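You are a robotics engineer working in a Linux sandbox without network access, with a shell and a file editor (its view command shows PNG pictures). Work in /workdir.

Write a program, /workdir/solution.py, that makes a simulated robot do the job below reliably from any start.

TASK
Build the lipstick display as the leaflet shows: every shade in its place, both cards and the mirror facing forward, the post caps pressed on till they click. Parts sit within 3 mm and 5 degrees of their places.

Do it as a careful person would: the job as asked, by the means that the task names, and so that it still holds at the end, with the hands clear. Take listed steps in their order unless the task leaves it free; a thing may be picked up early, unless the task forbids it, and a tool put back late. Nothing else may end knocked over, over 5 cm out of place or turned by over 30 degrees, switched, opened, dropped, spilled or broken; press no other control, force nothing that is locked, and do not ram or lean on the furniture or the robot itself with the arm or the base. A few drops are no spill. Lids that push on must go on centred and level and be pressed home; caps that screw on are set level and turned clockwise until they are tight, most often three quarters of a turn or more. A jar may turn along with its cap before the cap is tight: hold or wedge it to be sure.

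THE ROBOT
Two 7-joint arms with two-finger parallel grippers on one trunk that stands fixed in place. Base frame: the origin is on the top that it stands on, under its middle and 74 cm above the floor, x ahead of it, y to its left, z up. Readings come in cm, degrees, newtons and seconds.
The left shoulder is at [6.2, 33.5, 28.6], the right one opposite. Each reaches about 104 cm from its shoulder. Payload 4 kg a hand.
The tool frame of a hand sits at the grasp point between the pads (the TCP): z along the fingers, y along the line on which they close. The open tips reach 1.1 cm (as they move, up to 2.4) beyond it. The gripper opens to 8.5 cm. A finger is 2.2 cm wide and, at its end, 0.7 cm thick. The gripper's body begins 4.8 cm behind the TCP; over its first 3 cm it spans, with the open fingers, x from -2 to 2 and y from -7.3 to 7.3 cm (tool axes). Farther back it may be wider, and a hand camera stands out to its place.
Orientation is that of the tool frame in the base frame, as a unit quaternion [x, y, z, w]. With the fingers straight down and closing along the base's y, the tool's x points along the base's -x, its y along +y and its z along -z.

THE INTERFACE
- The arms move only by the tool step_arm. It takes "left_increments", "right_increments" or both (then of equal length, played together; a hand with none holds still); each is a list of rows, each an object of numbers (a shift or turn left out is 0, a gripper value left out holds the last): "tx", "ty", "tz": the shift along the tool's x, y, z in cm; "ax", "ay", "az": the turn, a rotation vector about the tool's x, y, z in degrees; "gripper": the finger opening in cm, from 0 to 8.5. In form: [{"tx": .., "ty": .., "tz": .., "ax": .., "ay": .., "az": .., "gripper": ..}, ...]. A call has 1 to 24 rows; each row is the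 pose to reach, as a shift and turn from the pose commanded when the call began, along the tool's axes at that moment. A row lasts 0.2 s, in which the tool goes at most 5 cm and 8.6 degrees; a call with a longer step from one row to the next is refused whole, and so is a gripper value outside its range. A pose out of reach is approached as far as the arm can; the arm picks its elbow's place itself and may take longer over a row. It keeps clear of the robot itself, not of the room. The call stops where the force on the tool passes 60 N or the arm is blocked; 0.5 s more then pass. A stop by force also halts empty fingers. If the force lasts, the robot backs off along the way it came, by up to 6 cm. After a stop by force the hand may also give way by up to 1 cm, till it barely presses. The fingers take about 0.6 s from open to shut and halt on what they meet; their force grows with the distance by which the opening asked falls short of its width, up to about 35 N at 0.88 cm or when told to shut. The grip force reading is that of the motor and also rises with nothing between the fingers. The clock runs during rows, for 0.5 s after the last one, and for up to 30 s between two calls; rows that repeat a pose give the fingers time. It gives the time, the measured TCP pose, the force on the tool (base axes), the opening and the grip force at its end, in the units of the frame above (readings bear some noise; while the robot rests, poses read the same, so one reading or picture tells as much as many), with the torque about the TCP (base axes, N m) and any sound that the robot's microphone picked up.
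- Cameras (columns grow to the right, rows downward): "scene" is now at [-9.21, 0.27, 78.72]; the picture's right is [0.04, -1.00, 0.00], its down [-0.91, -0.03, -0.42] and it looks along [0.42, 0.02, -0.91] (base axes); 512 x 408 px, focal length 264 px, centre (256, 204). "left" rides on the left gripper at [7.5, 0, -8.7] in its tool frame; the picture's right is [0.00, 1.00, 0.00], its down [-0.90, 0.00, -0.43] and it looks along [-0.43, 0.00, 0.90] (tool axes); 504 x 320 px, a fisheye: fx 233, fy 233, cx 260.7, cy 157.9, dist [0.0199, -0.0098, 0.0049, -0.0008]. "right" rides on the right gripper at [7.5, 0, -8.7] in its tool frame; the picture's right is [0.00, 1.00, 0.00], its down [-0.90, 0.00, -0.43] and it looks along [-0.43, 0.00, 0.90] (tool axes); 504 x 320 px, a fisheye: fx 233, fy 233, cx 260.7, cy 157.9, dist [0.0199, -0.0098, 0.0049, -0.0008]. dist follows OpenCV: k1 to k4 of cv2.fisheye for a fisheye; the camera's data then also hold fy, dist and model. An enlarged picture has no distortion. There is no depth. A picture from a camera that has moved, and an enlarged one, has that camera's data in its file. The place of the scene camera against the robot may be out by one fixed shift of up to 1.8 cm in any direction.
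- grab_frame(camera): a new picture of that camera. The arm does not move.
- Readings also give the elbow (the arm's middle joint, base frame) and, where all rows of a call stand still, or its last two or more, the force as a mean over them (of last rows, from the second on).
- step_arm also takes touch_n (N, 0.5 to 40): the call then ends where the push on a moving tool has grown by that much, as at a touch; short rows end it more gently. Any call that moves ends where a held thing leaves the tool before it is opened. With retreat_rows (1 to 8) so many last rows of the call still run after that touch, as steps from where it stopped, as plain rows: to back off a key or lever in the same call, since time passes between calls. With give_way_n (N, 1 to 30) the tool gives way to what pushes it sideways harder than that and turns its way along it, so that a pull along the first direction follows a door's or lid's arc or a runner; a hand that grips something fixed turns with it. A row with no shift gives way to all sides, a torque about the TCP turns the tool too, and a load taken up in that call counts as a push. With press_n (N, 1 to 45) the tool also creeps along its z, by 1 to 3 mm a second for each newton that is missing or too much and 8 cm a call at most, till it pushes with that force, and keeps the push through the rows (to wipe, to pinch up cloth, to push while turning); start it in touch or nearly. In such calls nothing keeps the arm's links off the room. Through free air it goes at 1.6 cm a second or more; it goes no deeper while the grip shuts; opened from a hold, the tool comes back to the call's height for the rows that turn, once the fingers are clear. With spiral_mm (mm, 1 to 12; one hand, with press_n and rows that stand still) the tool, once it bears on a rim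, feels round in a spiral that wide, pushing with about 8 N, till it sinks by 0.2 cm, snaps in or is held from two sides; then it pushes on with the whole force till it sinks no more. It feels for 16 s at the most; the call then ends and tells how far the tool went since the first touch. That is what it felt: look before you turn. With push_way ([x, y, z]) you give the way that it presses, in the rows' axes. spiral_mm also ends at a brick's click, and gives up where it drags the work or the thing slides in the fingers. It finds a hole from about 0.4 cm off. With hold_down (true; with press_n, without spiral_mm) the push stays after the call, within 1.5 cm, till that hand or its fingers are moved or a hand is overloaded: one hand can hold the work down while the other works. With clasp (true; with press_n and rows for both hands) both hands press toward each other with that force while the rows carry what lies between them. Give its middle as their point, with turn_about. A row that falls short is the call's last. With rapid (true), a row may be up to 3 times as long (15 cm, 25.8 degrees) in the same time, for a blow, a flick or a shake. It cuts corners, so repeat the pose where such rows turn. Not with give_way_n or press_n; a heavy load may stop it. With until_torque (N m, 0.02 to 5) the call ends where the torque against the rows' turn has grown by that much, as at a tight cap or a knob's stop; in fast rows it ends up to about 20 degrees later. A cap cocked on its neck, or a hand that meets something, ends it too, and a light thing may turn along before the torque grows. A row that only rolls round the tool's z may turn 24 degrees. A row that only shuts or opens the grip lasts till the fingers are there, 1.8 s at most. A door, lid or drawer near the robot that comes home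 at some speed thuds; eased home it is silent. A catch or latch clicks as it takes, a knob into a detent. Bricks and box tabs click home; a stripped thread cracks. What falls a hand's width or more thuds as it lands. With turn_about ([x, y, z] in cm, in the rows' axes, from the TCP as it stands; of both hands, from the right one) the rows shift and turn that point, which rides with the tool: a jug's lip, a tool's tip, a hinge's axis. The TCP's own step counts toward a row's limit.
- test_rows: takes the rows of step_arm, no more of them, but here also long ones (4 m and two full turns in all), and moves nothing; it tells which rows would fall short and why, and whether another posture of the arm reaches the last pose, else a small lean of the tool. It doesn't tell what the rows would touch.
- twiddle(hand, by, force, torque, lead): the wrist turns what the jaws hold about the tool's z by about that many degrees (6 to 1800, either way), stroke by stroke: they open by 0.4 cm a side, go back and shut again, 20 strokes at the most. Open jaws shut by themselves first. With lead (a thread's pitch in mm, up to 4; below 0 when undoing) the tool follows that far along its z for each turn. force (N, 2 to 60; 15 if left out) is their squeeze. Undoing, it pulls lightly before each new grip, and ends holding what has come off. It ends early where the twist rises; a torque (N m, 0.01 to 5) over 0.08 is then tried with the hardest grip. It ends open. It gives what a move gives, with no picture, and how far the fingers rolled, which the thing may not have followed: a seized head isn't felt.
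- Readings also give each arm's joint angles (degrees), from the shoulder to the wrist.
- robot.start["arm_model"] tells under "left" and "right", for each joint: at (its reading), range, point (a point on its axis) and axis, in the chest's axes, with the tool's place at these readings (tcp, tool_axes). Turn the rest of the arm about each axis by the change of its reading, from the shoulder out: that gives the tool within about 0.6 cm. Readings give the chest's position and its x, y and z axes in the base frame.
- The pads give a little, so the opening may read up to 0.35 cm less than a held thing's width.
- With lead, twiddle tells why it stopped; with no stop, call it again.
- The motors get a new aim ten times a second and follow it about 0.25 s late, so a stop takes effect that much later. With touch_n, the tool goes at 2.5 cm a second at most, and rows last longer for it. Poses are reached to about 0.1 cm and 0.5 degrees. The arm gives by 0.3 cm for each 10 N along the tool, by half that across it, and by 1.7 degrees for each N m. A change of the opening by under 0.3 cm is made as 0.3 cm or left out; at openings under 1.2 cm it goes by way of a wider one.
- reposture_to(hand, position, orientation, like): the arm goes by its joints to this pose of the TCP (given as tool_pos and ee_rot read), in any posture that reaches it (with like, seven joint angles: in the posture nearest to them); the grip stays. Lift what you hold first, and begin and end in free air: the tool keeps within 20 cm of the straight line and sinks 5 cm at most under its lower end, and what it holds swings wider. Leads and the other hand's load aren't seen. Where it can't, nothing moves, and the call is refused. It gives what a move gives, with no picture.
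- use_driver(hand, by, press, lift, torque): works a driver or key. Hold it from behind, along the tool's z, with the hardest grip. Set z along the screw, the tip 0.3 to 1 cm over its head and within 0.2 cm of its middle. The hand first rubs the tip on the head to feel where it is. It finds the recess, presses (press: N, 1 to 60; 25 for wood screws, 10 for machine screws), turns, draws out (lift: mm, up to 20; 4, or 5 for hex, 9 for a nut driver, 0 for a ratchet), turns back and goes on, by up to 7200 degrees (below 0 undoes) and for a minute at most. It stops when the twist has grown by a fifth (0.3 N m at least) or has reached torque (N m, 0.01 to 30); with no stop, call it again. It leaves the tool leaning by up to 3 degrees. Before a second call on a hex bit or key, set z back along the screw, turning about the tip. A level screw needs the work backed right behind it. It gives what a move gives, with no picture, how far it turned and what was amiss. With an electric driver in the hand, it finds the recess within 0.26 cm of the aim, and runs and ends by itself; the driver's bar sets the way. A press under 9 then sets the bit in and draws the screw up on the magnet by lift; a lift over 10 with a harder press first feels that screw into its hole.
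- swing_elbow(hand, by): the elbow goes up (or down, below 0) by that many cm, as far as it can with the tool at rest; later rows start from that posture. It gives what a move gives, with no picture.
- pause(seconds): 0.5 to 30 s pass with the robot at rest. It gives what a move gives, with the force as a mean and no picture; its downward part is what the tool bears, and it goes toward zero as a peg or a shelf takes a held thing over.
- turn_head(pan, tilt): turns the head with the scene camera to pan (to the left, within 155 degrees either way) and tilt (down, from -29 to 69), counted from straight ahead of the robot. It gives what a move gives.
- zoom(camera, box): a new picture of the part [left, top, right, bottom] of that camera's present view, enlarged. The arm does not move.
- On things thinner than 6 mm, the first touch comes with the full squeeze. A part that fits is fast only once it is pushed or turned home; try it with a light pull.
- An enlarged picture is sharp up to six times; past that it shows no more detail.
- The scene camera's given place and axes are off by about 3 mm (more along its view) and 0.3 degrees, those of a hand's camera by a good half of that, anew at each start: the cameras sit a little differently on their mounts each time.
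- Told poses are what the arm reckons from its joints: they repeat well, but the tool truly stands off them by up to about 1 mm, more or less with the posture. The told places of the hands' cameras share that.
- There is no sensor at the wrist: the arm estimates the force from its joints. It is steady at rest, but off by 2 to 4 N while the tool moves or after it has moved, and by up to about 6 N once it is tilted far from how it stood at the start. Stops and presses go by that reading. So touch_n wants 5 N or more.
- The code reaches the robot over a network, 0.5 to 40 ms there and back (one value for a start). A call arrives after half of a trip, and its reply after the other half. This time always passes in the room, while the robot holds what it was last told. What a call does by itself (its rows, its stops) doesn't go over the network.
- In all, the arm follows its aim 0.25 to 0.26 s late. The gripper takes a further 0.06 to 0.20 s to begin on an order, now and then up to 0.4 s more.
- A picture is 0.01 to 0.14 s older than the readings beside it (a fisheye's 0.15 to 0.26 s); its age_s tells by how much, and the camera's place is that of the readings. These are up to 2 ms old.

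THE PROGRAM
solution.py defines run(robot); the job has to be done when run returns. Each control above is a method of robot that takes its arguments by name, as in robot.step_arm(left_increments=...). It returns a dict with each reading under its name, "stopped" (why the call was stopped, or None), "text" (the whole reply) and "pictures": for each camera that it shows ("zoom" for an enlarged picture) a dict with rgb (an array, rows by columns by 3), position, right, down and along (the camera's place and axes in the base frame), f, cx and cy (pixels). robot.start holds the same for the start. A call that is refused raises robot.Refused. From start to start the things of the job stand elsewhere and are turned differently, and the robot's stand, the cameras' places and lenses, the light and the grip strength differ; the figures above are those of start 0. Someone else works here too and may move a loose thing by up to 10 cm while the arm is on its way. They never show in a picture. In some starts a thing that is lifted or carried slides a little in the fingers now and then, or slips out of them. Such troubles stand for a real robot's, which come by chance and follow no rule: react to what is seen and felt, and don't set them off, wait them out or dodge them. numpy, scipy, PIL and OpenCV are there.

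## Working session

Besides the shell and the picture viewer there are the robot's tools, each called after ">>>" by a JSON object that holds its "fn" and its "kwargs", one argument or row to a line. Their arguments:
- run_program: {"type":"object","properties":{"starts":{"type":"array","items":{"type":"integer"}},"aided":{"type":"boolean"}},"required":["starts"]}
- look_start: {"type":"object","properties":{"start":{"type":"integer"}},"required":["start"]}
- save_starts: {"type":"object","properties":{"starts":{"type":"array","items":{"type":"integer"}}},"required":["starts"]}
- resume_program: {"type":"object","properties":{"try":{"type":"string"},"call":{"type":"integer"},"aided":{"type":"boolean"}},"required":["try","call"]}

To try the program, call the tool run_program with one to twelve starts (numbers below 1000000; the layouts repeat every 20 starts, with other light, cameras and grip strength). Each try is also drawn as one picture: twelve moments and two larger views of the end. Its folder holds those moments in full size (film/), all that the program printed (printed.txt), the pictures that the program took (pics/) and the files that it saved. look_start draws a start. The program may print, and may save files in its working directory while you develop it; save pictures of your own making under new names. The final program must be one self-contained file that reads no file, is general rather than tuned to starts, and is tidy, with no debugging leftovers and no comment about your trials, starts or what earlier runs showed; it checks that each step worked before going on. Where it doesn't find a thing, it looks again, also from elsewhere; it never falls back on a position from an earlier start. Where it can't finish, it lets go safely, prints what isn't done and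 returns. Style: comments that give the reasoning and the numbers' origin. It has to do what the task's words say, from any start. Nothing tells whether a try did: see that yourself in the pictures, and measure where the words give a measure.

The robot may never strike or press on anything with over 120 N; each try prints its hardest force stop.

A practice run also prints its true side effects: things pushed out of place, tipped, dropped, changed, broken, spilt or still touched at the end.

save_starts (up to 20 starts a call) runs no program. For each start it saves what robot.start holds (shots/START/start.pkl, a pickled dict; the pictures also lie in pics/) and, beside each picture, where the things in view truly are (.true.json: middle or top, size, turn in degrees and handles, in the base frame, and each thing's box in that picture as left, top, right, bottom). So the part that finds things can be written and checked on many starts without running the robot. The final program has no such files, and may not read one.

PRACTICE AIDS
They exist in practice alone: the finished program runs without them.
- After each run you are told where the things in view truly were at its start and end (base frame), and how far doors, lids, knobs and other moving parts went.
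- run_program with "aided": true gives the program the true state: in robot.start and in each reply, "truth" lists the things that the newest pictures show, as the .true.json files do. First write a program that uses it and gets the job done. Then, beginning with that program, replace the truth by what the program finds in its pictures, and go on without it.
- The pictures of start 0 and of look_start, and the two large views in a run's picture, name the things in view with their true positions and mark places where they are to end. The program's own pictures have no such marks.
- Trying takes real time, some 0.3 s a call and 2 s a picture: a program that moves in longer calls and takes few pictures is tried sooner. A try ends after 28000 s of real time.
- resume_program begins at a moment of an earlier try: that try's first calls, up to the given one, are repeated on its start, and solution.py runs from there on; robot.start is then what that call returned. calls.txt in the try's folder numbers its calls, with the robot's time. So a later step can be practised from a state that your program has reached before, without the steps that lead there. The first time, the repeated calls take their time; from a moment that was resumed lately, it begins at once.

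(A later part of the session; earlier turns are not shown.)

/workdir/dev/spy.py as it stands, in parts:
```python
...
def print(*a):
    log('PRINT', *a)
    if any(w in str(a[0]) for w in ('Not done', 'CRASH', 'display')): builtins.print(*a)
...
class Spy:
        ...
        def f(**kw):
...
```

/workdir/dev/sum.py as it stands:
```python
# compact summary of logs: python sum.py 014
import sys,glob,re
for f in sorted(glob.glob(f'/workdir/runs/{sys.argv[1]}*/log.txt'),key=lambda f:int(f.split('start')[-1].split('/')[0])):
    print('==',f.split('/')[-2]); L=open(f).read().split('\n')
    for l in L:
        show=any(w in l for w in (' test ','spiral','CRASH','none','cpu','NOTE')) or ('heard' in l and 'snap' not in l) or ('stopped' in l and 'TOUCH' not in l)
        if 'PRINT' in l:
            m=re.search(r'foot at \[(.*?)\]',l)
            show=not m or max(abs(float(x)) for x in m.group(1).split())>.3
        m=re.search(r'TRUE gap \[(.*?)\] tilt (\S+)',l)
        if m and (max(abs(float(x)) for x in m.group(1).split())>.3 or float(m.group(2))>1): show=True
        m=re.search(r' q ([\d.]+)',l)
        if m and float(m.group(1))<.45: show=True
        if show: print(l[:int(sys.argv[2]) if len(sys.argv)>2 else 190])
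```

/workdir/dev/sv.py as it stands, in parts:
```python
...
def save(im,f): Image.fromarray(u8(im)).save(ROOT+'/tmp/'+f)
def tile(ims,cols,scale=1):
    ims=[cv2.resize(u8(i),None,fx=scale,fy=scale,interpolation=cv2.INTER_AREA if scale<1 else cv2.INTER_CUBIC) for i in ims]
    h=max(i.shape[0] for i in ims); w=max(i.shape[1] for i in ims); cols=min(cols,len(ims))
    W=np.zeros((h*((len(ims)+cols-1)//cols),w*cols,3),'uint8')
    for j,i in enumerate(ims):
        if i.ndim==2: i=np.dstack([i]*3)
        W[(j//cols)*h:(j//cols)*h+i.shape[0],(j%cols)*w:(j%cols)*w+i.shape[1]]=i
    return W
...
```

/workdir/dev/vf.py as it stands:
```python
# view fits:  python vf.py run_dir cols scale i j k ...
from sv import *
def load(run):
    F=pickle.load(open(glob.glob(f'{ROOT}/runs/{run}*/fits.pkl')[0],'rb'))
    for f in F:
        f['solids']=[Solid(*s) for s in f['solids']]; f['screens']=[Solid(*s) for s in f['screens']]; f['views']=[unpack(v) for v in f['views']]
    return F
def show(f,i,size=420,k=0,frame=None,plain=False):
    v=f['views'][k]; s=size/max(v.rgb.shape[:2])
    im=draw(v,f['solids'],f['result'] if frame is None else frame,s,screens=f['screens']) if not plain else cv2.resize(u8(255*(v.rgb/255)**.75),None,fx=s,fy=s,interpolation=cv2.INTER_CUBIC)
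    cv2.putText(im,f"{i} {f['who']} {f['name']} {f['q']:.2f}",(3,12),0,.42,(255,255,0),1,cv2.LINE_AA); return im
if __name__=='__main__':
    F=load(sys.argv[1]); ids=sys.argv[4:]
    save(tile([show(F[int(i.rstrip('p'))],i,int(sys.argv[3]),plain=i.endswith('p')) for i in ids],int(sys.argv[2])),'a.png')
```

```bash
cd /workdir; python3 dev/sum.py 014
```

```text
== 014_start0
[243 228s]  fit#0 find_scene shade strip d [ 0.16 -0.12  0.  ] [ 0.    0.   -0.18] q 0.79 TRUE gap [-4.26  0.02  0.5 ] tilt 0 yaw -90.0
[391 420s] PRINT Not done: the left arm falls short
[391 420s] cpu 31
== 014_start1
[245 234s]  fit#0 find_scene shade strip d [ 0.15 -0.22  0.  ] [0. 0. 0.] q 0.73 TRUE gap [-4.25  0.12  0.5 ] tilt 0 yaw -90.0
[408 442s] PRINT Not done: the left arm falls short
[408 442s] cpu 33
== 014_start2
[245 235s]  fit#0 find_scene shade strip d [ 0.11 -0.12  0.  ] [0.   0.   0.03] q 0.68 TRUE gap [-4.41  0.02  0.5 ] tilt 0 yaw -90.0
[417 467s]  fit#36 in_hand post cap d [0. 0. 0.] [0. 0. 0.] q 0.0 
[417 467s] PRINT Not done: the post cap is not in the hand
[417 467s] cpu 33
== 014_start3
[245 242s]  fit#0 find_scene shade strip d [ 0.17 -0.12  0.  ] [ 0.    0.   -0.18] q 0.76 TRUE gap [-4.27  0.02  0.5 ] tilt 0 yaw -90.0
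[430 494s] PRINT Not done: the left arm falls short
[430 494s] cpu 33
== 014_start5
[215 216s]  fit#0 find_scene shade strip d [0.15 0.05 0.  ] [ 0.    0.   -2.15] q 0.77 TRUE gap [-4.44  0.05  0.5 ] tilt 0 yaw -90.0
== 014_start6
[244 229s]  fit#0 find_scene shade strip d [-0.   -0.41  0.  ] [ 0.    0.   -0.12] q 0.66 TRUE gap [-4.3   0.11  0.5 ] tilt 0 yaw -90.0
[307 320s]  step l 4 {'press_n': 8, 'spiral_mm': 4} pos [ 34.16 -12.58  16.  ] F [-0.7  1.2 -0.6] w 2.0 44.1 | the left tool went since the first touch: [0.05, -0.07, -2.83] / stopped in row
[433 472s] PLAN gloss riser [17.   48.89  0.  ] yaw 84.7 tilt 0.0 none
[433 472s] PRINT Not done: no arm can bring the gloss riser to its place
[433 472s] cpu 33
```

```bash
cd /workdir && for n in 0 1 3 2 6; do echo == $n; tail -9 runs/014_start$n/log.txt | cut -c1-200; done; echo; cat runs/014_start5/printed.txt | tail; tail -4 runs/014_start5/log.txt | cut -c1-200; ls runs/014_start5; tail -3 runs/014_start5/calls.txt; uptime; free -m
```

```text
== 0
[380 399s]  step l 1 {} pos [39.14 10.46 23.37] F [-0.1  1.4 -2. ] w 0.0 27.6 |  
[382 402s]  step l 11 {'touch_n': 6} pos [39.27 10.5  21.47] F [-0.2  1.2  2.5] w 0.0 24.7 | stopped in row 9 (left hand): TOUCH 
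[383 404s]  step l 8 {'press_n': 10} pos [39.27 10.42 21.45] F [-0.8  1.5  8.7] w 0.0 24.5 |  
[384 406s]  step l 8 {'press_n': 15} pos [39.38 10.4  21.44] F [-1.2  1.3 15.2] w 0.0 25.0 |  
[385 408s]  step l 8 {'press_n': 20} pos [39.39 10.36 21.43] F [-1.3  2.  21.3] w 0.0 24.7 |  
[386 410s]  step l 8 {'press_n': 25} pos [39.44 10.35 21.33] F [-1.2  2.8 25.3] w 0.0 25.1 | heard: snap HEARD
[387 412s] PLAN post cap [20.17  2.88  0.  ] yaw -0.0 tilt 0.0 -> right pick yaw -150 put yaw -91 lean 0 cost 2.7
[391 420s] PRINT Not done: the left arm falls short
[391 420s] cpu 31
== 1
[386 416s]  step l 8 {'press_n': 20} pos [39.4   0.4  21.36] F [-0.6  2.  20.7] w 0.0 24.5 | heard: snap HEARD
[387 417s] PLAN post cap [47.35 42.1   0.  ] yaw -0.0 tilt 0.0 -> left pick yaw 135 put yaw 91 lean 20 cost 4.7
[396 424s]  fit#35 take post cap d [ 0.09 -0.07  0.  ] [0. 0. 0.] q 0.62 
[398 427s]  step l 7 {'touch_n': 8} pos [47.01 42.47  2.87] F [ 2.4  1.3 -1.6] w 4.44 0.1 |  
[400 429s]  step l 1 {} pos [47.17 42.48  2.84] F [ 2.5  2.  -2.3] w 2.4 34.9 |  
[402 430s]  fit#36 in_hand post cap d [-0.13 -0.08 -0.05] [-0.13 -1.27 -0.  ] q 0.74 
[405 433s]  fit#37 in_hand post cap d [-0.32 -0.08  0.05] [-0.14  1.06 -0.  ] q 0.82 
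[408 442s] PRINT Not done: the left arm falls short
[408 442s] cpu 33
== 3
[415 465s] PRINT post cap foot at [-0.04  0.09  0.1 ] rim 0.8
[419 470s]  fit#39 let_go post cap d [-0.03 -0.01  0.  ] [ 0.  0. -0.] q 0.81 
[422 474s]  step l 10 {'touch_n': 6} pos [ 39.14 -12.65  21.43] F [-0.7  0.  -1.3] w 0.0 32.2 | stopped in row 10 (left hand): TOUCH 
[423 476s]  step l 8 {'press_n': 10} pos [ 39.22 -12.77  21.39] F [-2.   0.6  9.8] w 0.0 31.7 |  
[424 478s]  step l 8 {'press_n': 15} pos [ 39.24 -12.8   21.37] F [-2.2  1.3 15.3] w 0.0 32.3 |  
[425 480s]  step l 8 {'press_n': 20} pos [ 39.28 -12.8   21.29] F [-2.3  1.9 19.9] w 0.0 32.1 | heard: snap HEARD
[426 482s] PLAN gloss riser [27.79 35.41  0.  ] yaw -2.0 tilt 0.0 -> right pick yaw -92 put yaw -90 lean 10 cost 6.9
[430 494s] PRINT Not done: the left arm falls short
[430 494s] cpu 33
== 2
[392 434s]  step r 8 {'press_n': 10} pos [34.32  5.52 21.43] F [-0.8 -1.8  9.3] w 0.0 25.2 |  
[393 436s]  step r 8 {'press_n': 15} pos [34.38  5.56 21.33] F [ 0.  -3.2 14.2] w 0.0 25.2 | heard: snap HEARD
[394 438s] PLAN post cap [47.17 18.35  0.  ] yaw -0.0 tilt 0.0 -> left pick yaw 165 put yaw 90 lean 0 cost 3.1
[411 460s]  fit#35 take post cap d [ 0.03 -0.02  0.  ] [0. 0. 0.] q 0.68 
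[413 464s]  step l 8 {'touch_n': 8} pos [47.06 18.39  2.49] F [-0.6 -0.6  2. ] w 4.39 0.2 |  
[415 466s]  step l 1 {} pos [47.02 18.32  2.52] F [-0.7  0.   1.5] w 0.0 27.8 |  
[417 467s]  fit#36 in_hand post cap d [0. 0. 0.] [0. 0. 0.] q 0.0 
[417 467s] PRINT Not done: the post cap is not in the hand
[417 467s] cpu 33
== 6
[423 458s] PRINT post cap foot at [ 0.04 -0.08  0.14] rim 0.8
[427 462s]  fit#39 let_go post cap d [0.04 0.09 0.  ] [-0.  0.  0.] q 0.84 
[428 463s]  step r 1 {} pos [ 34.24 -12.57  23.54] F [-0.7 -0.1  0.2] w 0.0 35.4 |  
[430 466s]  step r 10 {'touch_n': 6} pos [ 34.3  -12.51  21.46] F [-0.2 -1.1  1.5] w 0.0 34.0 | stopped in row 10 (right hand): TOUCH 
[431 468s]  step r 8 {'press_n': 10} pos [ 34.33 -12.5   21.44] F [-0.3 -1.6  9. ] w 0.0 33.9 |  
[432 470s]  step r 8 {'press_n': 15} pos [ 34.4  -12.45  21.33] F [-0.7 -1.7 15.1] w 0.0 33.7 | heard: snap HEARD
[433 472s] PLAN gloss riser [17.   48.89  0.  ] yaw 84.7 tilt 0.0 none
[433 472s] PRINT Not done: no arm can bring the gloss riser to its place
[433 472s] cpu 33

[215 216s]  fit#8 find_loose pink lipstick d [-0.11  0.03  0.  ] [0. 0. 0.] q 0.73 TRUE gap [-0.09  0.07  0.05] tilt 0 yaw 5.0
[215 216s]  fit#9 find_loose purple lipstick d [ 0.05 -0.06  0.  ] [0. 0. 0.] q 0.59 TRUE gap [-0.15 -0.04  0.05] tilt 0 yaw 21.0
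[215 216s]  fit#10 find_loose beige lipstick d [-0.08 -0.16  0.  ] [0. 0. 0.] q 0.73 TRUE gap [-0.12  0.06  0.05] tilt 0 yaw 44.0
[215 216s]  fit#11 find_loose brown lipstick d [ 0.04 -0.06  0.  ] [0. 0. 0.] q 0.72 TRUE gap [-0.14  0.06  0.05] tilt 0 yaw 107.0
calls.txt
film
film.png
log.txt
pics
printed.txt
solution.py
213 214.5 s step_arm
214 215.5 s pause
215 215.5 s zoom
 00:49:28 up  2:03,  0 users,  load average: 0.25, 0.71, 0.61
               total        used        free      shared  buff/cache   available
Mem:            3984         353        3356          13         497        3631
Swap:              0           0           0
```

```bash
cd /workdir && dmesg 2>/dev/null | tail -3; cat /sys/fs/cgroup/memory.events 2>/dev/null; cd dev; python3 - <<'E'
from vf import *
F=load('014_start2')
print(F[1]['views'][0].rgb.shape,F[35]['views'][0].rgb.shape)
ims=[show(F[35],35,420),show(F[36],36,420,plain=True)]
import glob
fs=sorted(glob.glob('../runs/014_start2/film/*')); print(fs)
ims+=[np.array(Image.open(f).convert('RGB')) for f in fs[-4:]]
save(tile(ims,3),'a.png')
E
grep -h spiral ../runs/014_start6/log.txt | cut -c100-600
```

```text
(504, 504, 3) (504, 504, 3)
['../runs/014_start2/film/00_0s.png', '../runs/014_start2/film/01_26s.png', '../runs/014_start2/film/02_48s.png', '../runs/014_start2/film/03_69s.png', '../runs/014_start2/film/04_97s.png', '../runs/014_start2/film/05_123s.png', '../runs/014_start2/film/06_159s.png', '../runs/014_start2/film/07_204s.png', '../runs/014_start2/film/08_266s.png', '../runs/014_start2/film/09_314s.png', '../runs/014_start2/film/10_391s.png', '../runs/014_start2/film/11_467s.png']
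 2.0 44.1 | the left tool went since the first touch: [0.05, -0.07, -2.83] / stopped in row 4 (left hand): it sank and bears again, or is held from two sides 
```

View /workdir/tmp/a.png

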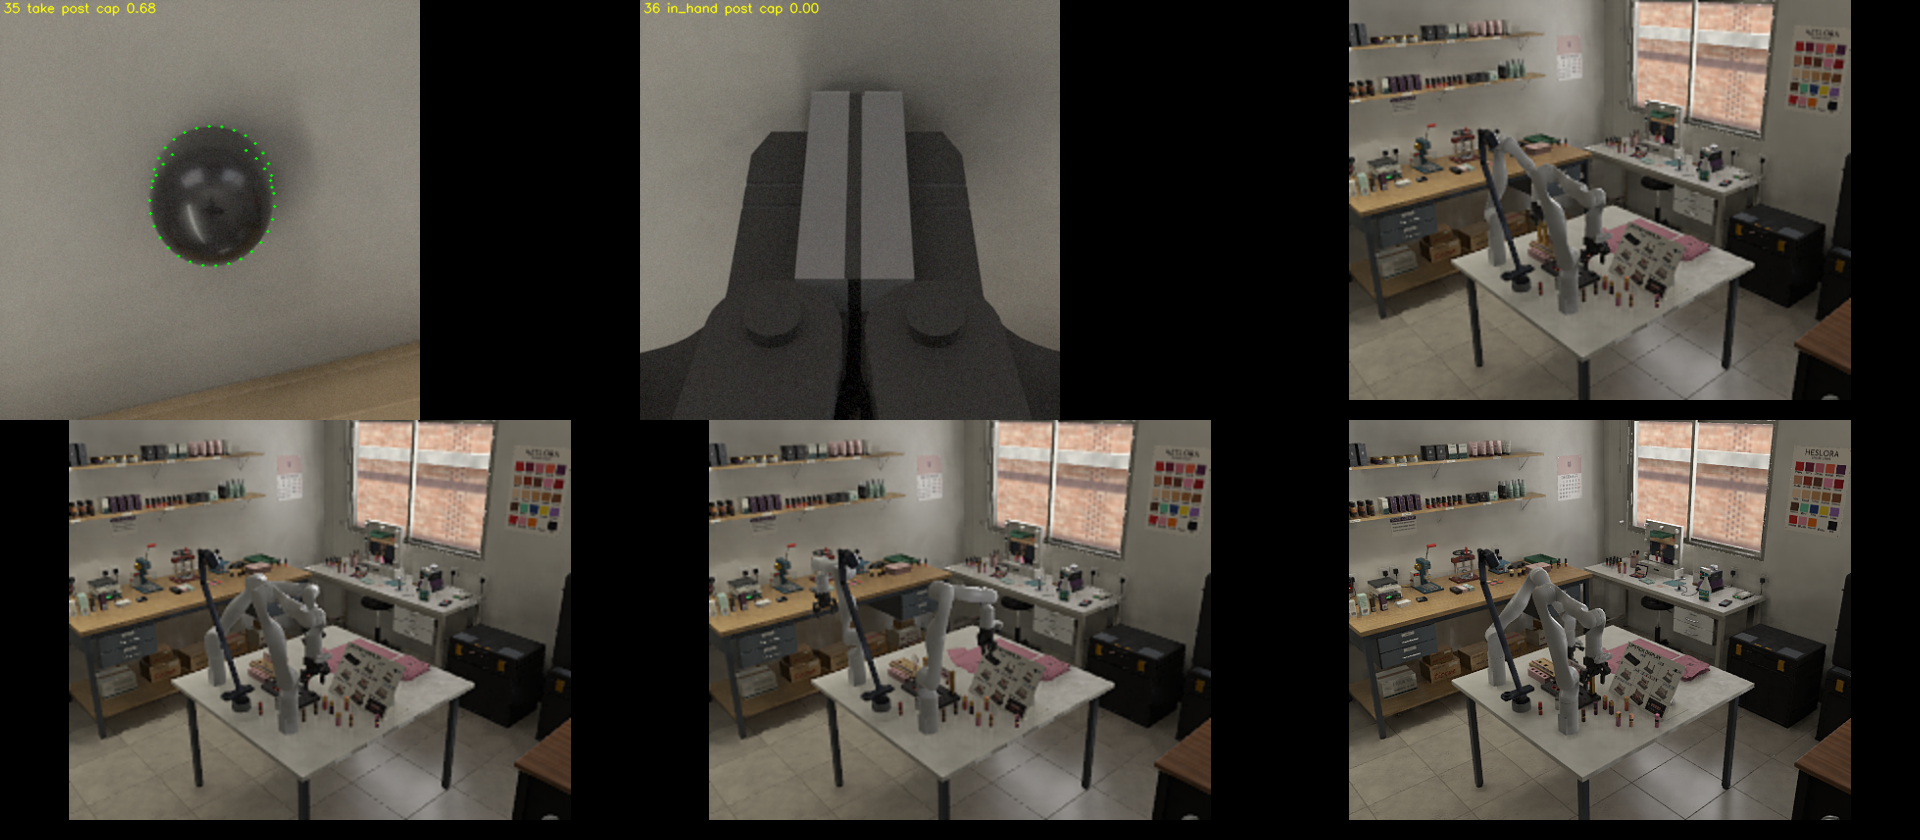

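```bash
cd /workdir && python3 - <<'E'
from PIL import Image
ims=[Image.open(f'shots/{n}/pics/'+[f for f in sorted(__import__('os').listdir(f'shots/{n}/pics')) if f.endswith('scene.png')][0]).convert('RGB').crop((50,0,470,330)) for n in range(20)]
W=Image.new('RGB',(420*5,330*4))
for j,i in enumerate(ims): W.paste(i,(420*(j%5),330*(j//5)))
W.save('tmp/a.png')
E
```

```text
(no output)
```

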